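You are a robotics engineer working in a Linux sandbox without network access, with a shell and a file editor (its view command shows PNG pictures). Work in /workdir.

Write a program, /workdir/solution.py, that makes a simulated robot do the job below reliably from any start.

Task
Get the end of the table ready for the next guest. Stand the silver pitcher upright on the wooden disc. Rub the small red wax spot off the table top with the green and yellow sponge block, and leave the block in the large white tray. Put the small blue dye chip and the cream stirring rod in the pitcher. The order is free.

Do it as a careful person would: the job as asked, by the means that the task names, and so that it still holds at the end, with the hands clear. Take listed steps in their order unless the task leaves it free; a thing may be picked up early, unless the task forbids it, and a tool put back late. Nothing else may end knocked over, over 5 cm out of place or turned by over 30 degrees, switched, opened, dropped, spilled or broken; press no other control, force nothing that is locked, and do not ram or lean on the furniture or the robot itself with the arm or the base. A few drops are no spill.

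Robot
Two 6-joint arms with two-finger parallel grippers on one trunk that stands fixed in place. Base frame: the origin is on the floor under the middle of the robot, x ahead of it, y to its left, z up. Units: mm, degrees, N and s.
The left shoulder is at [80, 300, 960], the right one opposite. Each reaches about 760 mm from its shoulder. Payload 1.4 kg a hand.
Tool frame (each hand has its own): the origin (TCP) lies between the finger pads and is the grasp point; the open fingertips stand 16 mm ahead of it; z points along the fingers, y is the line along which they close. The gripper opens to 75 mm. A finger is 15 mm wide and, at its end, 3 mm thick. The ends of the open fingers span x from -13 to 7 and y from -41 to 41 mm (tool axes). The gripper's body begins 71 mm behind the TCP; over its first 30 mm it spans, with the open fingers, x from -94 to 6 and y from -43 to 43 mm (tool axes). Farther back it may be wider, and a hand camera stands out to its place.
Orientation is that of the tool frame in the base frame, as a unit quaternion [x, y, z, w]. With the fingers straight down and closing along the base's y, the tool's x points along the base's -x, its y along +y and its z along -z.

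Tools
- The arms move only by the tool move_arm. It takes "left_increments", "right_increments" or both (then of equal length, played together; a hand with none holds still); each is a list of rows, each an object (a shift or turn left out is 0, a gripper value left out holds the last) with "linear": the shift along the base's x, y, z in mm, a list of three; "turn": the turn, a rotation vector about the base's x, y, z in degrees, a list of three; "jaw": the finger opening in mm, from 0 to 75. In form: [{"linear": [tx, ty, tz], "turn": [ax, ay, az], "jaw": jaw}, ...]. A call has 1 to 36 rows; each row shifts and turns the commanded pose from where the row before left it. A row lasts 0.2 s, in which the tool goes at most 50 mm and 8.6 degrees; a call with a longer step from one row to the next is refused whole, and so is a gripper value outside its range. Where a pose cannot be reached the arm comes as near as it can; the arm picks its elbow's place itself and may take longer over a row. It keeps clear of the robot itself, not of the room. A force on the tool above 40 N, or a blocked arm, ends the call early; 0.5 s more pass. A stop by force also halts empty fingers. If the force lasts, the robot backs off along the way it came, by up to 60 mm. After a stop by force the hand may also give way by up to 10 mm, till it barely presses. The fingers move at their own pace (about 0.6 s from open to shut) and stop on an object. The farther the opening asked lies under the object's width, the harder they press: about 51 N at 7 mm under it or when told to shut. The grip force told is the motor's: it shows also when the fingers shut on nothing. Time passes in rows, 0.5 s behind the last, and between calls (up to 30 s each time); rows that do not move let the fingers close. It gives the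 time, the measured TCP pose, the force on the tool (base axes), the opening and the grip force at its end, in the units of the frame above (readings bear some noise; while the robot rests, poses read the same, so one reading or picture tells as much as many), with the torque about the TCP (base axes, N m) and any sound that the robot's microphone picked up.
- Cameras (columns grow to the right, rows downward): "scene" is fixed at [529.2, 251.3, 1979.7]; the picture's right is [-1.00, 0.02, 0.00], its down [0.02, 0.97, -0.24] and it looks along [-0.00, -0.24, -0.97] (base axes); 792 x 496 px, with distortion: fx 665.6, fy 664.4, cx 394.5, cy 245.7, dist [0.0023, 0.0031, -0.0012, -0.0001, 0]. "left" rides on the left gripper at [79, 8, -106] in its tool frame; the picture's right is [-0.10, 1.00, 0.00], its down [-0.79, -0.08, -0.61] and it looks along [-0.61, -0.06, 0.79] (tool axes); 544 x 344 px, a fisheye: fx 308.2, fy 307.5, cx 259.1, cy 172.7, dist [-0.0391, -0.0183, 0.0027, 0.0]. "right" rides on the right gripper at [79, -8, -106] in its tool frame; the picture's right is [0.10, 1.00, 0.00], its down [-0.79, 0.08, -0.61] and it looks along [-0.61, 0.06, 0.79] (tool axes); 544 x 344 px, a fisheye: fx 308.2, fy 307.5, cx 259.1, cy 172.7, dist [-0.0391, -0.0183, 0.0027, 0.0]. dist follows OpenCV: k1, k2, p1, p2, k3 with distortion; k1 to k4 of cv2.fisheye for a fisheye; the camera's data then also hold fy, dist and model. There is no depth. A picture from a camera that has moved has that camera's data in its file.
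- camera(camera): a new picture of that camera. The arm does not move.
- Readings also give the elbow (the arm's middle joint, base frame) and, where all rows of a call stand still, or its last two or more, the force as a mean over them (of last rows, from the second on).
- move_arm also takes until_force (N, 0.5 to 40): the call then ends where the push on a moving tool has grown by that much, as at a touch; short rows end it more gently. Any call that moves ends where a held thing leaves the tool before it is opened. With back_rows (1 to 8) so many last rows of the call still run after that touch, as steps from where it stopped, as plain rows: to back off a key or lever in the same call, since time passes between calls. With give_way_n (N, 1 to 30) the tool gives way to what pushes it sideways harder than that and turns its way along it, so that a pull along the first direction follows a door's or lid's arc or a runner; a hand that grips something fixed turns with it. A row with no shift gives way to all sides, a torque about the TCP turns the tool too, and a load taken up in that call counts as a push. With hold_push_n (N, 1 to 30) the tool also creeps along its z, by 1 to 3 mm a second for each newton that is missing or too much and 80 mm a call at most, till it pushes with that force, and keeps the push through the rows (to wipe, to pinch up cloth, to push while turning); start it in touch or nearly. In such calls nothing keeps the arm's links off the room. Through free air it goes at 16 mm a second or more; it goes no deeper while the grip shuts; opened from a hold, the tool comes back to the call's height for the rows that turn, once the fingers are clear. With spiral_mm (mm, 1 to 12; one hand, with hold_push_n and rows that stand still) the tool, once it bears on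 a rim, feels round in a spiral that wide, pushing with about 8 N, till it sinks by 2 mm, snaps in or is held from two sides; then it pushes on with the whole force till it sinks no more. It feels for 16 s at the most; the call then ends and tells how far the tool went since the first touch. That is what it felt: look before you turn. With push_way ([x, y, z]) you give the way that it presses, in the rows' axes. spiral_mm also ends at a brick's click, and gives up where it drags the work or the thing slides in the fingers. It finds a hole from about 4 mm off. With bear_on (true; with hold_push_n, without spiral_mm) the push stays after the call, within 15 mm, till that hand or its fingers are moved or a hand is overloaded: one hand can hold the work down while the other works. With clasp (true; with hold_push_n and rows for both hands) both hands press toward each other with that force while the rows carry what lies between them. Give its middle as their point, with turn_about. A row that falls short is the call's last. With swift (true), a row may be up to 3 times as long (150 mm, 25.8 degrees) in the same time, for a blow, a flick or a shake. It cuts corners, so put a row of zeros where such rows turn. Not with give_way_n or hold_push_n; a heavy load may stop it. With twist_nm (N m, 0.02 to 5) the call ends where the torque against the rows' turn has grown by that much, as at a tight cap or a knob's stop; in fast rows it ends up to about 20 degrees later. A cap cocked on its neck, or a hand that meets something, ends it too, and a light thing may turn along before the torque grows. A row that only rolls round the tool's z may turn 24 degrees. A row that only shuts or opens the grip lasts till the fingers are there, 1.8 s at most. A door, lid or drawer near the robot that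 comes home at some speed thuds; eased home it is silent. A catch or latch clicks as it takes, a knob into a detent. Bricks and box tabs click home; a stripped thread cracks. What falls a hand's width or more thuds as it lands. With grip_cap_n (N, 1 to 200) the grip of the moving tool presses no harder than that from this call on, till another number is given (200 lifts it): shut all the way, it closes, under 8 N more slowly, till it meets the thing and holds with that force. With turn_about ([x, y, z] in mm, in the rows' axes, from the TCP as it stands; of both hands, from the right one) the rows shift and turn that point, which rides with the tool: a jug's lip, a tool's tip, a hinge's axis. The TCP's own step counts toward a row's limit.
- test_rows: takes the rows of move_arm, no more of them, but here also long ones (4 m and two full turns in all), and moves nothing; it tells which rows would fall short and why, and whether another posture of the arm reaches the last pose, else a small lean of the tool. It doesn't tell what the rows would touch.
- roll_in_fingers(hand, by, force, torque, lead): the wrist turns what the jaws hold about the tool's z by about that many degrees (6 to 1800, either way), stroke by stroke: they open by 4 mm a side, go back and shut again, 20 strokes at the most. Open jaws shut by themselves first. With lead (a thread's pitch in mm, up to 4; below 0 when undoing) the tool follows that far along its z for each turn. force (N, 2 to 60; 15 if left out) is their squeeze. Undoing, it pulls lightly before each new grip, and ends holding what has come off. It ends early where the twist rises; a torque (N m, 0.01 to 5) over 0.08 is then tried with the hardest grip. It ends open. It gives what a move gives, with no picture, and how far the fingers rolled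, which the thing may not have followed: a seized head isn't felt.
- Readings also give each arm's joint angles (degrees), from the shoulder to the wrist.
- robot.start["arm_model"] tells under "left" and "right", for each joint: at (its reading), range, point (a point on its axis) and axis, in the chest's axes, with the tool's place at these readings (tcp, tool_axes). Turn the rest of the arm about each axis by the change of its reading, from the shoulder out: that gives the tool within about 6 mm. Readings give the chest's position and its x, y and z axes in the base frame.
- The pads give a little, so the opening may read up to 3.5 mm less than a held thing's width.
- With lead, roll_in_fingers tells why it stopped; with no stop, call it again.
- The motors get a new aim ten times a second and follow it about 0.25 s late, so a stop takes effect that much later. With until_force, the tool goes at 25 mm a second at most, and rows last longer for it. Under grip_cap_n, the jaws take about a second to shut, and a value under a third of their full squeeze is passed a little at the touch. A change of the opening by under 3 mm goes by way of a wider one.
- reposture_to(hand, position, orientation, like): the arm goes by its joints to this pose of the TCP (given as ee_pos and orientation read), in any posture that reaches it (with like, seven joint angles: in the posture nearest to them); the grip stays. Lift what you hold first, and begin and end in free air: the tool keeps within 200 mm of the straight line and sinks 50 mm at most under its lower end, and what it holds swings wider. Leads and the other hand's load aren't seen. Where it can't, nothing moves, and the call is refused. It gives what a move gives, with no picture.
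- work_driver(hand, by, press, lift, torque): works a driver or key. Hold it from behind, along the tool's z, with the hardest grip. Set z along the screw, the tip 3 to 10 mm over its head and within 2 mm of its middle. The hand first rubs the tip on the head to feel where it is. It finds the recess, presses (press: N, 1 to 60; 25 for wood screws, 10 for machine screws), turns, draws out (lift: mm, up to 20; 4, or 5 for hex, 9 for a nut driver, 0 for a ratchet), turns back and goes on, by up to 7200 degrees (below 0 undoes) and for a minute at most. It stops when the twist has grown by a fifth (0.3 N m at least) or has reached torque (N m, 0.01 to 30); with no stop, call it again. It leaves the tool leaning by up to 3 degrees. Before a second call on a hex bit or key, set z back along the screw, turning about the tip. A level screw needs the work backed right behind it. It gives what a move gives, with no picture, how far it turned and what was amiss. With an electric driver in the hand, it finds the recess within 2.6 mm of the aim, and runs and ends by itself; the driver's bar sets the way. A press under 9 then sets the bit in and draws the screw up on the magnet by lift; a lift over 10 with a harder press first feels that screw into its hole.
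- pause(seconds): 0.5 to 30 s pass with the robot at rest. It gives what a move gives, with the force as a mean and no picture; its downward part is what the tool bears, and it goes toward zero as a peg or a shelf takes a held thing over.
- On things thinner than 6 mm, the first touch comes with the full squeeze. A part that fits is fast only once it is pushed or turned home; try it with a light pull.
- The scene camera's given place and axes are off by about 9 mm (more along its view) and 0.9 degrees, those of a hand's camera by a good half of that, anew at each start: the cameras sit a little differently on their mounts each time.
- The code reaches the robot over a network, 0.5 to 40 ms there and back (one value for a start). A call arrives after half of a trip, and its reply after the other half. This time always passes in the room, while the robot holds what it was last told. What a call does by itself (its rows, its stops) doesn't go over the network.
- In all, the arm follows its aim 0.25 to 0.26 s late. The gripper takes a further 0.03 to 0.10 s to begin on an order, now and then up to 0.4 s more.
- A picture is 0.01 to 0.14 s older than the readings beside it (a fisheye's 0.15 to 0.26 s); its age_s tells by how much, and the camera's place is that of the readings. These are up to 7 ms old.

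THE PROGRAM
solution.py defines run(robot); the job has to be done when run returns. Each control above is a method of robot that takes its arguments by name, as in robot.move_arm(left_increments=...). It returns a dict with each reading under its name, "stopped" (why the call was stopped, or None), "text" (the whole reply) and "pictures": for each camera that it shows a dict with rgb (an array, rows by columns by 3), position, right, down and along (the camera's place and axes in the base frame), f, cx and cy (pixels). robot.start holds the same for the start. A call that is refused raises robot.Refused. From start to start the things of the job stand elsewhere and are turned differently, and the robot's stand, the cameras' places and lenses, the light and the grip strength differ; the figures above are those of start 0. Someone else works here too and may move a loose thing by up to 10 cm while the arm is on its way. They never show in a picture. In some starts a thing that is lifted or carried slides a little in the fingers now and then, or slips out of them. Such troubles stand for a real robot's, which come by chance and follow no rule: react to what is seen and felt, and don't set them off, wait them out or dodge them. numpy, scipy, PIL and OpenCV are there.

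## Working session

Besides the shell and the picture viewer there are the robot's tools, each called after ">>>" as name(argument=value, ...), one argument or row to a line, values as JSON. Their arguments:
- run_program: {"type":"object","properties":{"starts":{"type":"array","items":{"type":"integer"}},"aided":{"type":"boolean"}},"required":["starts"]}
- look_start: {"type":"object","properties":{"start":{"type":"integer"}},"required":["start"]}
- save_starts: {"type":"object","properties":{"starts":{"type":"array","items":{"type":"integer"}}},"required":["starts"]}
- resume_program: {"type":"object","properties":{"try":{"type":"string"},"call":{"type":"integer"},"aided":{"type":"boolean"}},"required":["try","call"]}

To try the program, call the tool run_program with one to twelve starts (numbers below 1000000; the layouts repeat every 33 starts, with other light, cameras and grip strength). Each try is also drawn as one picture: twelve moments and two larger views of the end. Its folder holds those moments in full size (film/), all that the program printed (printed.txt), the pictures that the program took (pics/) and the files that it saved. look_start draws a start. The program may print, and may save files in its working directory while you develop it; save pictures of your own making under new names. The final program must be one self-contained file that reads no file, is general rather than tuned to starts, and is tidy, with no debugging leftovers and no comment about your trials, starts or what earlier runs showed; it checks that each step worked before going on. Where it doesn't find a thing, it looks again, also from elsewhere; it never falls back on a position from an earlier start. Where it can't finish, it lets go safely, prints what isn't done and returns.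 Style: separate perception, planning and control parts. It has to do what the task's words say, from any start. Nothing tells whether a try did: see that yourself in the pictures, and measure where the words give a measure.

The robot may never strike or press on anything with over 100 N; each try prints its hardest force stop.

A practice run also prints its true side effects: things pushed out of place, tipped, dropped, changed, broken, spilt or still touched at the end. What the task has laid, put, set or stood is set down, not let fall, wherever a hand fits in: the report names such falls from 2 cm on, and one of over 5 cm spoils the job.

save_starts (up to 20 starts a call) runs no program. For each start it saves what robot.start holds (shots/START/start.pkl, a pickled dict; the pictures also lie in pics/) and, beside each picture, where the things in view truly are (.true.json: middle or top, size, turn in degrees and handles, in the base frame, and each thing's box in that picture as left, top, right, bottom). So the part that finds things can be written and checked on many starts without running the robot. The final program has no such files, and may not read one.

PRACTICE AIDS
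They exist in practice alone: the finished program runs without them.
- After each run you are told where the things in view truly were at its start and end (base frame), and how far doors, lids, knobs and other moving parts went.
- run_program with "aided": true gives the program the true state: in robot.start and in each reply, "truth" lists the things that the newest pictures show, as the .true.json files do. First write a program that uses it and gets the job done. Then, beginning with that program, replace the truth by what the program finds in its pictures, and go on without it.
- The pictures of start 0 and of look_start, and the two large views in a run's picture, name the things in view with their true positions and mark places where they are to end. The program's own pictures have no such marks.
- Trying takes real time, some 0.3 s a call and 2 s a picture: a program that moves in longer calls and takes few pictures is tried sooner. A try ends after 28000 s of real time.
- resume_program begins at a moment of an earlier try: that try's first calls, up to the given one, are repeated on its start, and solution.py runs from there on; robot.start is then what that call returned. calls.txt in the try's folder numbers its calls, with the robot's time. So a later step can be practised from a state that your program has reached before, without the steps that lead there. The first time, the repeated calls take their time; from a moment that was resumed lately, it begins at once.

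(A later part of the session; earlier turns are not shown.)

```bash
cd /workdir; cat dev/xp.py; cat dev/x1.py; cat dev/off.py; cat dev/dbg.py; cat dev/tdet.py; cat dev/tile.py; cat dev/build.py
```

```text
from dbg import *
def pinch(point, across, ahead, leans, pad):
    out=[]
    for flip in (1,-1):
        y=flip*np.array(across,float)
        z=from_rotvec(np.outer(leans,across))@np.array(ahead,float)
        axes=np.stack([np.cross(y,z),y+0*z,z],-1)
        out.append(frame(point-axes@np.array(pad,float),axes))
    return np.concatenate(out)
PAD=np.array([[x,0,z] for z in np.arange(16,-20,-1.) for x in np.arange(6,np.interp(-z,-FINGER_Z,FINGER_BACK),-1.)])
def low_pinch(point,across,leans,tips,top):
    F=pinch(np.array(point,float),across,-UP,leans,(0,0,0))
    for f in F:
        P=place(f,PAD);dz=tips-P[:,2].min();c=P[P[:,2]+dz<top].mean(0)
        f[:3,3]+=[point[0]-c[0],point[1]-c[1],dz]
    return F
class X:
    def __init__(s,robot):
        s.r=robot;s.W=W=World(robot.start);s.A=Arms(robot,W);s.n=0
        for h in SIDE:
            if W.opening(h)>74: W.fit_mount(h,robot.start['pictures'][h])
    def show(s,h,tag=''):
        W=s.W;r=W.readings
        print(tag,r['clock'],W.tool(h)[:3,3],'told',W.told[h][:3,3],'F',r[h+'_force'],'T',r[h+'_wrist_torque'],'jaw',r[h+'_opening'],r[h+'_finger_force'],r['stopped'] or '')
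    def look(s,c,tag=''):
        v=s.A.look(c);s.n+=1;cv2.imwrite(f'o{s.n:02d}_{c}.jpg',overlay(s.W,v));print(s.n,tag,c,sup(v));return v
    def begin(s):
        W,A=s.W,s.A
        for h in SIDE:
            t=W.tool(h);A.move(h,shifted(t,[0,0,1020-t[2,3]]),QUICK)
            A.follow(h,[s.home(h)],QUICK)
        v=A.view('scene')
        for th in ('table','tray','disc','pitcher','jar','sponge','chip','rod'): W.search(v,th)
        W.track(v);print(sup(v));s.v0=v
        w=find_wax(v,W.pose('table'));s.wax=place(inverse(W.pose('table')),w)
    def home(s,h): return joints_for(h,aimed_tool(h,[300,450*SIDE[h],1100],25))
    def spheres(s,h):
        W=s.W;S=hand_spheres(W.opening(h));t=W.held(h);up=None
        if t:
            g=inverse(W.tool(h))@W.pose(t);S=np.vstack([S,padded(place(g,BODIES[t][:,:3]),BODIES[t][:,3])]);up=g if t=='pitcher' else None
        return S,up
    def go(s,h,q,pace=QUICK):
        W=s.W;S,up=s.spheres(h);t0=time.process_time()
        r=Space(W,h,without=list(W.holders)).route(W.joints[h],q,S,up)
        if r is None: raise Trouble('no route')
        s.A.follow(h,r[1:],pace)
    def goto(s,h,T,pace=QUICK): s.go(h,s.W.joints_to(h,T),pace)
    def park(s,h): s.go(h,s.home(h))
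    def calib(s,h):
        c=place(s.W.pose('table'),np.array([[60,0,0.]]))[0]
        for d,z,p,r in((330,1090,20,0),(400,1060,25,35*SIDE[h])):
            P=arm_base(h)+unit((c-arm_base(h))*[1,1,0])*d;P[2]=z
            s.goto(h,aimed_tool(h,P,p,r));s.look(h,'calib')
    def best(s,h,thing,G,opening,back=60,extra=None):
        W=s.W;sp=Space(W,h);T=W.pose(thing)@G;S=hand_spheres(opening)
        q,l=sp.solve(T);q2,l2=sp.solve(T@frame([0,0,-back]));l=np.minimum(l,l2);ok=np.where(l>1)[0]
        g=np.minimum(sp.arm_gaps(q[ok],S),sp.arm_gaps(q2[ok],S));sc=np.minimum(l[ok],12)/12+np.minimum(g,8)/4+(0 if extra is None else extra(T[ok]))
        i=np.argmax(sc);print('grasp',len(ok),'leeway %.1f gap %.1f'%(l[ok][i],g[i]),q[ok][i],'z',T[ok][i][:3,2]);return G[ok[i]]
    def pick(s,h,thing,G,opening,force=200,back=60):
        W,A=s.W,s.A
        A.set_jaws(h,opening);s.goto(h,W.pose(thing)@G@frame([0,0,-back]));s.look(h,'hover')
        A.move(h,W.pose(thing)@G@frame([0,0,-25]),GENTLE,2);s.look(h,'near')
        A.move(h,W.pose(thing)@G,GENTLE,1.5);s.show(h,'at');print('   off',(inverse(W.pose(thing)@G)@W.tool(h))[:3,3])
        s.look(h,'at');print('   off',(inverse(W.pose(thing)@G)@W.tool(h))[:3,3])
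        A.set_jaws(h,0,force);s.show(h,'shut')
        W.put(thing,W.pose(thing),(3,3,3,4,4,4),h)
    def tr(s,name):
        r=s.r.camera(camera='scene')
        for t in r.get('truth') or []:
            if any(n in t['name'] for n in name.split()): print('   truth',{k:v for k,v in t.items() if k in('name','centre','tilt','yaw','foot_top_z','top_z')})
        return r
from xp import *
def sponge(x):
    W,A=x.W,x.A;h='right'
    G=x.best(h,'sponge',low_pinch((0,0,0),(0,1,0),np.arange(-20,21,10),8,32),75,extra=lambda T:-T[:,2,2])
    x.pick(h,'sponge',G,75)
    A.move(h,shifted(W.tool(h),[0,0,50]));x.look(h,'lifted');print('in hand',W.belief.get('sponge'))
    wax=place(W.pose('table'),x.wax).mean(0);g=inverse(W.tool(h))@W.pose('sponge');print('wax',wax,len(x.wax))
    sp=Space(W,h,without=['sponge']);T=standing(wax[0],wax[1],900,np.arange(0,360,10))@inverse(g);q,l=sp.solve(T);T=T[np.argmax(l)]
    x.goto(h,shifted(T,[0,0,40]));x.look(h,'over wax')
    for rep,(push,n) in enumerate([(5,1),(10,2),(15,3),(15,5)]):
        A.move(h,shifted(T,[0,0,10]),GENTLE,2);x.show(h,'above')
        if rep==0:
            for k in range(7):
                A.send(h,[{'linear':[0,0,-3]},{},{}]);x.show(h,' step')
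            A.move(h,shifted(T,[0,0,4]),GENTLE);x.show(h,'up')
        else:
            print(A.send(h,[{'linear':[0,0,-3]}]*7,until_force=6));x.show(h,'touch')
        d=W.pose('sponge')[:3,0]*[1,1,0]*10
        rows=([{'linear':d.tolist()}]*2+[{'linear':(-d).tolist()}]*4+[{'linear':d.tolist()}]*2)*n
        print(A.send(h,rows,hold_push_n=push,push_way=[0,0,-1]));x.show(h,'wiped');print(W.readings['text'][:0])
        A.move(h,shifted(T,[0,0,50]));x.show(h,'lift')
        x.goto(h,shifted(T,[-70,-90,90]));v=x.look(h,'after');print('in hand',W.belief.get('sponge'))
        v=x.look('scene');print('wax left',len(find_wax(v,W.pose('table'),wax)),len(find_wax(x.v0,W.pose('table'),wax)))
        x.goto(h,shifted(T,[0,0,40]))
    A.move(h,T,GENTLE,2);A.set_jaws(h,75);W.put('sponge',W.pose('sponge'),resting(4,4));A.move(h,W.tool(h)@frame([0,0,-60]))
def pitcher(x,kind):
    W,A=x.W,x.A;h='right' if kind=='rim' else 'left'
    if kind=='rim':
        G=np.concatenate([standing(0,0,0,a)@pinch(np.array([60.5,0,98]),(1,0,0),-UP,np.arange(-60,61,10),(-4,0,3)) for a in np.arange(0,360,10)]);op=36
    else:
        G=pinch(np.array([112,0,78.]),(0,1,0),-UP,np.arange(30,71,5),(-8,0,-4));op=50
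    G=x.best(h,'pitcher',G,op,back=50)
    x.pick(h,'pitcher',G,op,back=50);T=W.tool(h)
    for dz in(10,25,55):
        A.move(h,shifted(T,[0,0,dz]),GENTLE,3);x.show(h,'lift');x.look(h);print('in hand',W.belief.get('pitcher'),W.pose('pitcher')[:3,3],tilt_of(W.pose('pitcher')));x.tr('pitcher')
    x.r.pause(seconds=10);x.tr('pitcher')
    d=unit((arm_base(h)-T[:3,3])*[1,1,0])*60
    A.move(h,shifted(T,d+[0,0,55]),STEADY);A.move(h,shifted(T,[0,0,55]),STEADY);x.tr('pitcher')
    x.look(h);x.look('scene');print('in hand',W.belief.get('pitcher'),W.pose('pitcher')[:3,3],tilt_of(W.pose('pitcher')))
    A.move(h,shifted(T,[0,0,14]),GENTLE,3);x.show(h,'low')
    for k in range(8):
        A.send(h,[{'linear':[0,0,-3]},{},{}]);x.show(h,' step')
    x.tr('pitcher');A.set_jaws(h,op);x.show(h,'open');W.put('pitcher',W.pose('pitcher'),resting(4,4),None);A.move(h,W.tool(h)@frame([0,0,-50]))
def run(robot):
    x=X(robot);x.begin();px=x.W.pose('pitcher')[1,3]
    if px>-60: x.calib('left');pitcher(x,'handle')
    elif px>-150: x.calib('right');sponge(x)
    else: x.calib('right');pitcher(x,'rim')
from dbg import *
import json
def world(s):
    d=pickle.load(open(f'/workdir/shots/{s}/start.pkl','rb'));T=truth(json.load(open(f'/workdir/shots/{s}/pics/000_scene.true.json'))['things'])
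    T['table']=T['table']@standing(1,27,0);T['rod']=T['rod']@standing(0,0,0,1.5)
    if 'jar' not in T:
        p=(inverse(T['tray'])@T['pitcher'])[:2,3];T['jar']=T['tray']@standing(-120*np.sign(p[0]),-50*np.sign(p[1]),4)
    W=World(d)
    for k in T: W.put(k,T[k],resting(1,1))
    for h in SIDE: W.joints[h]=joints_for(h,aimed_tool(h,[300,450*SIDE[h],1100],25))
    return W
import sys,pickle,time;sys.path.insert(0,'/workdir/dev')
from sol import *
from tdet import truth
from tile import tile
np.set_printoptions(precision=1,suppress=True,linewidth=190)
def overlay(W,v,k=1.5):
    im=cv2.resize(v.rgb[:,:,::-1],None,fx=k,fy=k,interpolation=cv2.INTER_CUBIC)
    hid=cv2.resize(v.hidden,im.shape[1::-1]);im[hid>0]=im[hid>0]*.8+[40,0,0]
    poses=W.poses()
    for th,pose in poses.items():
        for pc in PIECES[th]:
            if pc=='foam':continue
            p,n=outline_points(v,pose,th,pc)
            if not len(p):continue
            ok=unobstructed(v,place(pose,p),(th,pc),poses);px=v.pixels(place(pose,p))
            off=find_edges(v,px,n,pc,4) if pc in EDGE_CUES else np.full(len(p),np.nan)
            for u,o,f in zip(px,ok,off):
                if o: cv2.circle(im,tuple(((u+.5)*k).astype(int)),1,(0,255,0) if abs(f)<2 else (0,0,255),-1)
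    return im
def sup(v): return ' '.join(f'{k[:4]} {a}/{b}' for k,(a,b) in v.support.items())
import sys,pickle,json,time;sys.path.insert(0,'/workdir/dev')
from sol import *
def truth(things):
    T={}
    for t in things:
        c=np.array(t['centre']);n=t['name']
        if 'pitcher' in n:
            y=t['yaw'];T['pitcher']=standing(c[0],c[1],t['foot_top_z'][0],y)@standing(-27.5,0,0)
        elif 'lid' in n:T['disc']=standing(c[0],c[1],900)
        elif 'tray' in n:T['tray']=standing(c[0],c[1],900,t['yaw']+90)
        elif 'chip' in n:T['chip']=standing(c[0],c[1],900,t['yaw'])
        elif 'jar' in n:T['jar']=standing(c[0],c[1],904)
        elif 'rod' in n:
            T['rod']=standing(c[0],c[1],900,t['yaw']-80);T['table']=standing(c[0],c[1],900,t['yaw']-180)@standing(-47,-257,0)
        elif 'sponge' in n:
            k=np.array(t['corners']);a,b=k[1]-k[0],k[2]-k[1];T['sponge']=standing(c[0],c[1],900,heading(a if np.hypot(*a[:2])>np.hypot(*b[:2]) else b))
    return T
SYM=dict(table=360,tray=180,disc=1e-3,pitcher=360,jar=1e-3,sponge=180,chip=180,rod=360)
if __name__=='__main__':
  for s in (range(int(sys.argv[1]),int(sys.argv[2]))):
    d=pickle.load(open(f'shots/{s}/start.pkl','rb'));T=truth(json.load(open(f'shots/{s}/pics/000_scene.true.json'))['things'])
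    v=View(d['pictures']['scene']);t0=time.process_time()
    F={'table':find_table(v)};tb=F['table']
    F['tray']=find_tray(v,tb);sz=lambda p:904. if in_tray(F['tray'],p) else 900.
    F['disc']=find_disc(v,tb);F['pitcher']=find_pitcher(v,tb,sz);F['jar']=find_jar(v,F['tray']);F['sponge']=find_sponge(v,tb,sz);F['chip']=find_chip(v,tb,sz);F['rod']=find_rod(v,tb)
    w=find_wax(v,tb)
    off=np.median([F[n][:2,3]-T[n][:2,3] for n in F if n in T and F[n] is not None],0)
    out=[]
    for n in F:
        if F[n] is None: out.append(n+' NONE')
        elif n in T:
            e=F[n][:2,3]-T[n][:2,3]-off;a=(yaw_of(F[n])-yaw_of(T[n])+SYM[n]/2)%SYM[n]-SYM[n]/2
            out.append(f"{n[:3]} {np.hypot(*e):.0f}/{a:.0f}"+('!!' if np.hypot(*e)>12 or abs(a)>12 else ''))
    print(s,off.round(),' '.join(out),'jar',None if F['jar'] is None else (inverse(F['tray'])@F['jar'])[:2,3].round(),'wax',None if w is None else (place(inverse(tb),w).mean(0)[:2].round(),len(w)*2.25),round(time.process_time()-t0,1))
import sys,cv2,numpy as np
def tile(ims,cols,out,scale=1):
    ims=[cv2.imread(i) if isinstance(i,str) else i for i in ims]
    H=max(i.shape[0] for i in ims);W=max(i.shape[1] for i in ims)
    ims=[cv2.copyMakeBorder(i,0,H-i.shape[0],0,W-i.shape[1],cv2.BORDER_CONSTANT) for i in ims]
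    while len(ims)%cols: ims.append(np.zeros_like(ims[0]))
    m=np.vstack([np.hstack(ims[i:i+cols]) for i in range(0,len(ims),cols)])
    if scale!=1:m=cv2.resize(m,None,fx=scale,fy=scale,interpolation=cv2.INTER_AREA if scale<1 else cv2.INTER_CUBIC)
    cv2.imwrite(out,m)
if __name__=='__main__': tile(sys.argv[3:],int(sys.argv[1]),'/workdir/view/t.png',float(sys.argv[2]))
import glob,sys
src=''.join(open(f).read() for f in sorted(glob.glob('/workdir/parts/p*.py')))
open('/workdir/dev/sol.py','w').write(src)
if len(sys.argv)>1: open('/workdir/solution.py','w').write(src)
```

View /workdir/start0/pics/000_scene.png

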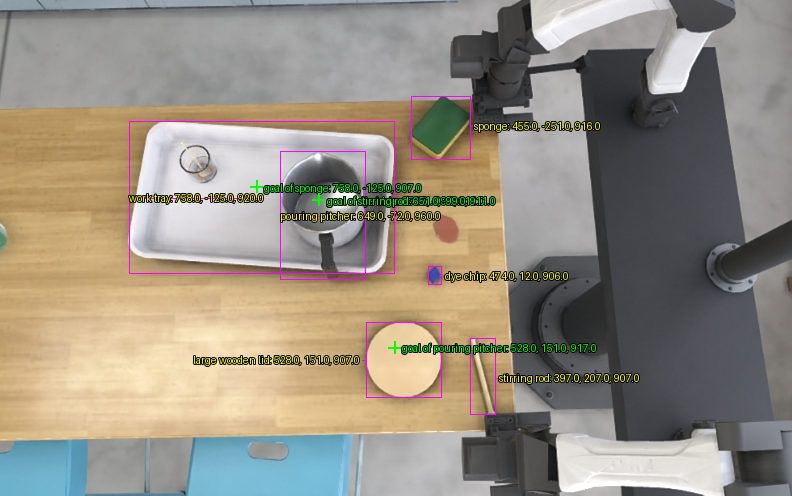

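```bash
cd /workdir; ls runs/009_start0 runs/009_start0/film; cat runs/009_start0/printed.txt | head -120; cat runs/009_start0/calls.txt | head -60
```

```text
runs/009_start0:
calls.txt
film
film.png
o01_right.jpg
o02_right.jpg
o03_right.jpg
o04_right.jpg
o05_right.jpg
o06_right.jpg
o07_right.jpg
o08_right.jpg
o09_scene.jpg
o10_right.jpg
o11_scene.jpg
o12_right.jpg
o13_scene.jpg
o14_right.jpg
o15_scene.jpg
pics
printed.txt
solution.py

runs/009_start0/film:
00_0s.png
01_10s.png
02_28s.png
03_40s.png
04_51s.png
05_69s.png
06_76s.png
07_90s.png
08_101s.png
09_112s.png
10_134s.png
11_147s.png
tabl 146/156 tray 61/91 disc 37/37 pitc 50/60 spon 35/35 chip 23/23 rod 34/50
1 calib right tabl 47/54 tray 30/40 disc 20/29 pitc 14/27 spon 18/18 chip 29/29 rod 26/31
2 calib right tabl 45/56 tray 28/37 disc 22/27 pitc 33/41 spon 21/21 chip 33/33 rod 40/48
grasp 2 leeway 12.5 gap 6.9 [  8.8  27.1  82.2  62.7  85.  -38.9] z [ 0.1  0.1 -1. ]
3 hover right tabl 57/78 tray 23/31 pitc 6/7 spon 50/54 rod 0/8
4 near right tabl 63/81 tray 17/23 spon 62/62 rod 3/3
at 36.5 [ 446.  -248.1  922.4] told [ 449.8 -252.7  921.6] F [1.1, 0.3, 0.8] T [0.04, -0.02, 0.02] jaw 75.1 0.1 
   off [-0.9  0.6  2.6]
5 at right tabl 62/82 tray 10/17 spon 51/57
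   off [-1.4  1.1  2.2]
shut 39.6 [ 446.1 -248.6  923.8] told [ 450.  -253.3  924.4] F [0.0, -0.9, 3.5] T [0.07, -0.08, 0.01] jaw 15.9 49.2 
6 lifted right tabl 56/78 tray 8/29 chip 12/12 rod 3/11 spon 0/48
in hand [0. 0. 0. 0. 0. 0.]
wax [441.  -63.6 900. ] 597
7 over wax right tabl 33/48 tray 37/45 disc 16/16 pitc 11/16 rod 22/53 spon 2/48
above 53.3 [437.1 -65.9 931.8] told [441.9 -67.1 931.5] F [2.1, 0.7, -0.6] T [0.1, -0.02, 0.01] jaw 15.9 48.1 
 step 54.5 [436.1 -66.5 930.5] told [442.1 -67.4 930.7] F [6.2, 4.0, 2.2] T [0.04, 0.04, 0.02] jaw 15.9 48.5 
 step 55.6 [436.  -66.6 930. ] told [442.1 -67.7 930.1] F [4.7, 4.3, 2.8] T [0.01, 0.01, 0.01] jaw 15.9 48.3 
 step 56.8 [435.5 -66.9 928.7] told [442.2 -67.5 929.1] F [5.2, 2.6, 2.1] T [0.05, 0.01, 0.03] jaw 15.9 48.8 
 step 57.9 [435.9 -66.6 927.4] told [442.4 -67.1 927.7] F [6.5, 3.8, 3.4] T [0.04, 0.01, -0.01] jaw 16.0 48.3 
 step 59.0 [436.  -66.6 926.4] told [442.5 -67.  926.4] F [6.6, 4.0, 5.0] T [0.04, -0.03, 0.0] jaw 16.0 48.8 
 step 60.2 [435.4 -66.1 926.3] told [442.2 -66.9 926.4] F [5.0, 2.3, 4.3] T [0.03, 0.03, 0.02] jaw 16.0 47.9 
 step 61.3 [435.7 -65.8 925. ] told [442.4 -66.7 925.2] F [6.6, 3.3, 6.1] T [0.03, 0.02, 0.01] jaw 16.0 48.7 
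up 62.7 [436.6 -65.3 928.3] told [442.3 -67.1 927.5] F [-5.1, -3.6, 1.1] T [0.05, -0.03, 0.0] jaw 15.6 48.8 
None
wiped 64.9 [437.7 -64.6 924.1] told [444.4 -65.4 924.1] F [-9.0, -5.7, 1.8] T [0.12, -0.11, 0.03] jaw 15.9 48.7 

lift 66.9 [432.1 -68.1 959.1] told [437.6 -70.1 958.8] F [-5.6, -4.2, -1.9] T [0.05, -0.03, 0.05] jaw 15.7 47.7 
8 after right tabl 76/88 tray 9/19 disc 11/11 pitc 4/6 chip 15/15 rod 27/48 spon 3/48
in hand [0. 0. 0. 0. 0. 0.]
9  scene tabl 139/143 tray 60/90 disc 37/37 pitc 50/60 chip 23/23 rod 34/50
wax left 258 700
above 80.0 [438.3 -64.4 930.9] told [444.7 -67.1 929.6] F [2.8, 2.4, 2.1] T [-0.01, -0.04, 0.0] jaw 15.8 48.3 
stopped in row 2 (right hand): the force on the tool changed by as much as was asked; the commanded pose now lies on the row's line, as far along as the tool got
touch 81.0 [438.3 -64.4 930.5] told [444.7 -66.5 929.5] F [-0.9, -0.7, -0.3] T [0.02, 0.0, 0.01] jaw 15.8 48.5 stopped in row 2 (right hand): the force on the tool changed by as much as was asked; the commanded pose now lies on the row's line, as far along as the tool got
None
wiped 84.8 [447.3 -58.8 919.3] told [454.3 -60.2 919.8] F [-7.4, -3.6, 6.3] T [0.08, -0.07, -0.01] jaw 16.0 50.0 

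lift 86.7 [427.6 -71.1 941.7] told [432.9 -73.7 941.4] F [-3.5, -2.9, -2.4] T [-0.01, -0.06, -0.02] jaw 15.7 48.1 
10 after right tabl 76/87 tray 9/20 disc 11/11 pitc 4/6 chip 14/14 rod 26/48 spon 2/48
in hand [0. 0. 0. 0. 0. 0.]
11  scene tabl 142/143 tray 61/91 disc 37/37 pitc 47/60 chip 23/23 rod 34/50
wax left 90 698
above 99.7 [436.4 -64.7 930.1] told [442.3 -67.5 931.4] F [-0.4, -0.7, -1.2] T [0.07, -0.05, 0.02] jaw 15.7 48.6 
stopped in row 2 (right hand): the force on the tool changed by as much as was asked; the commanded pose now lies on the row's line, as far along as the tool got
touch 100.7 [436.4 -64.7 930.9] told [442.8 -67.8 930.9] F [6.2, 4.8, 2.7] T [-0.01, 0.02, 0.0] jaw 15.7 48.3 stopped in row 2 (right hand): the force on the tool changed by as much as was asked; the commanded pose now lies on the row's line, as far along as the tool got
None
wiped 106.0 [444.2 -60.6 918.1] told [451.3 -62.6 918.6] F [-7.1, -3.2, 14.8] T [0.04, 0.04, -0.02] jaw 15.8 50.1 

lift 108.0 [433.1 -67.6 929.7] told [438.9 -71.2 929.5] F [-4.4, -3.5, 0.2] T [0.08, -0.12, 0.0] jaw 15.7 48.5 
12 after right tabl 73/84 tray 11/21 disc 8/8 pitc 2/3 chip 3/4 rod 30/49 spon 3/48
in hand [0. 0. 0. 0. 0. 0.]
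13  scene tabl 142/144 tray 61/91 disc 37/37 pitc 50/60 chip 23/23 rod 34/50
wax left 64 700
above 118.4 [436.1 -64.  933.8] told [442.8 -66.  932.9] F [-2.0, -1.7, -0.3] T [0.01, 0.03, 0.03] jaw 15.7 48.0 
stopped in row 2 (right hand): the force on the tool changed by as much as was asked; the commanded pose now lies on the row's line, as far along as the tool got
touch 119.4 [436.1 -64.  933.8] told [442.9 -66.1 933. ] F [-3.0, -2.6, -0.2] T [-0.02, 0.0, 0.01] jaw 15.7 48.4 stopped in row 2 (right hand): the force on the tool changed by as much as was asked; the commanded pose now lies on the row's line, as far along as the tool got
None
wiped 128.6 [446.8 -57.2 917.8] told [454.1 -59.  918.4] F [-5.8, -4.4, 15.0] T [0.04, -0.05, -0.01] jaw 15.8 49.6 

lift 130.5 [433.6 -65.4 929.6] told [439.5 -68.9 929.2] F [-5.4, -3.0, -0.2] T [0.07, -0.09, 0.02] jaw 15.7 47.4 
14 after right tabl 74/84 tray 12/21 disc 7/7 pitc 2/3 rod 26/49 spon 2/48
in hand [0. 0. 0. 0. 0. 0.]
15  scene tabl 141/143 tray 62/91 disc 37/37 pitc 49/60 chip 23/23 rod 34/50
wax left 45 698
1 2.8 s move_arm
2 5.2 s move_arm
3 7.3 s move_arm
4 9.7 s move_arm
5 9.7 s camera
6 16.2 s move_arm
7 16.2 s camera
8 19.5 s move_arm
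9 19.5 s camera
10 21.6 s move_arm
11 24.4 s move_arm
12 24.4 s camera
13 28.2 s move_arm
14 29.6 s move_arm
15 29.6 s camera
16 32.4 s move_arm
17 33.8 s move_arm
18 35.1 s move_arm
19 36.5 s move_arm
20 36.5 s camera
21 39.6 s move_arm
22 41.5 s move_arm
23 41.6 s camera
24 45.5 s move_arm
25 45.5 s camera
26 49.3 s move_arm
27 50.6 s move_arm
28 52.0 s move_arm
29 53.3 s move_arm
30 54.5 s move_arm
31 55.6 s move_arm
32 56.8 s move_arm
33 57.9 s move_arm
34 59.0 s move_arm
35 60.2 s move_arm
36 61.3 s move_arm
37 62.7 s move_arm
38 64.9 s move_arm
39 66.9 s move_arm
40 68.9 s move_arm
41 68.9 s camera
42 70.3 s camera
43 73.4 s move_arm
44 75.8 s move_arm
45 77.3 s move_arm
46 78.7 s move_arm
47 80.0 s move_arm
48 81.0 s move_arm
49 84.8 s move_arm
50 86.7 s move_arm
51 88.7 s move_arm
52 88.7 s camera
53 90.0 s camera
54 93.1 s move_arm
55 95.5 s move_arm
56 97.0 s move_arm
57 98.3 s move_arm
58 99.7 s move_arm
59 100.7 s move_arm
60 106.0 s move_arm
```

```bash
cd /workdir; python3 dev/tile.py 4 0.55 $(for s in 1 2 3 4 5 6 7 8 9 10 11 12 13 14 15 16; do echo shots/$s/pics/000_scene.png; done); cp view/t.png view/m1.png; python3 dev/tile.py 4 0.55 $(for s in 17 18 19 20 21 22 23 24 25 26 27 28 29 30 31 32; do echo shots/$s/pics/000_scene.png; done); cp view/t.png view/m2.png; cat shots/0/pics/000_scene.true.json | head -c 3000
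```

```text
{"time_s": 0.0, "things": [{"name": "pouring pitcher", "centre": [649.0, -72.0, 960.0], "size": [182.0, 124.0, 112.0], "yaw": 95.0, "tilt": 0, "foot_top_z": [904.0, 1016.0], "handles": [[642.0, 13.0, 966.0]], "box": [280, 151, 365, 279]}, {"name": "large wooden lid", "centre": [528.0, 151.0, 907.0], "size": [120.0, 120.0, 14.0], "yaw": 177.0, "tilt": 0, "foot_top_z": [900.0, 914.0], "box": [366, 322, 441, 397]}, {"name": "sponge", "centre": [455.0, -251.0, 916.0], "corners": [[403.0, -267.0, 903.0], [450.0, -305.0, 903.0], [507.0, -235.0, 929.0], [460.0, -197.0, 903.0]], "top_z": 932.0, "box": [411, 96, 470, 159]}, {"name": "work tray", "centre": [758.0, -125.0, 920.0], "size": [235.0, 420.0, 40.0], "yaw": 85.0, "tilt": 0, "foot_top_z": [900.0, 940.0], "box": [129, 121, 394, 273]}, {"name": "dye chip", "centre": [474.0, 12.0, 906.0], "size": [32.0, 22.0, 13.0], "yaw": 81.0, "tilt": 0, "foot_top_z": [900.0, 913.0], "box": [428, 266, 441, 284]}, {"name": "stirring rod", "centre": [397.0, 207.0, 907.0], "size": [16.0, 16.0, 180.0], "yaw": 180.0, "tilt": 88, "foot_top_z": [895.0, 919.0], "box": [470, 338, 495, 414]}]}
```

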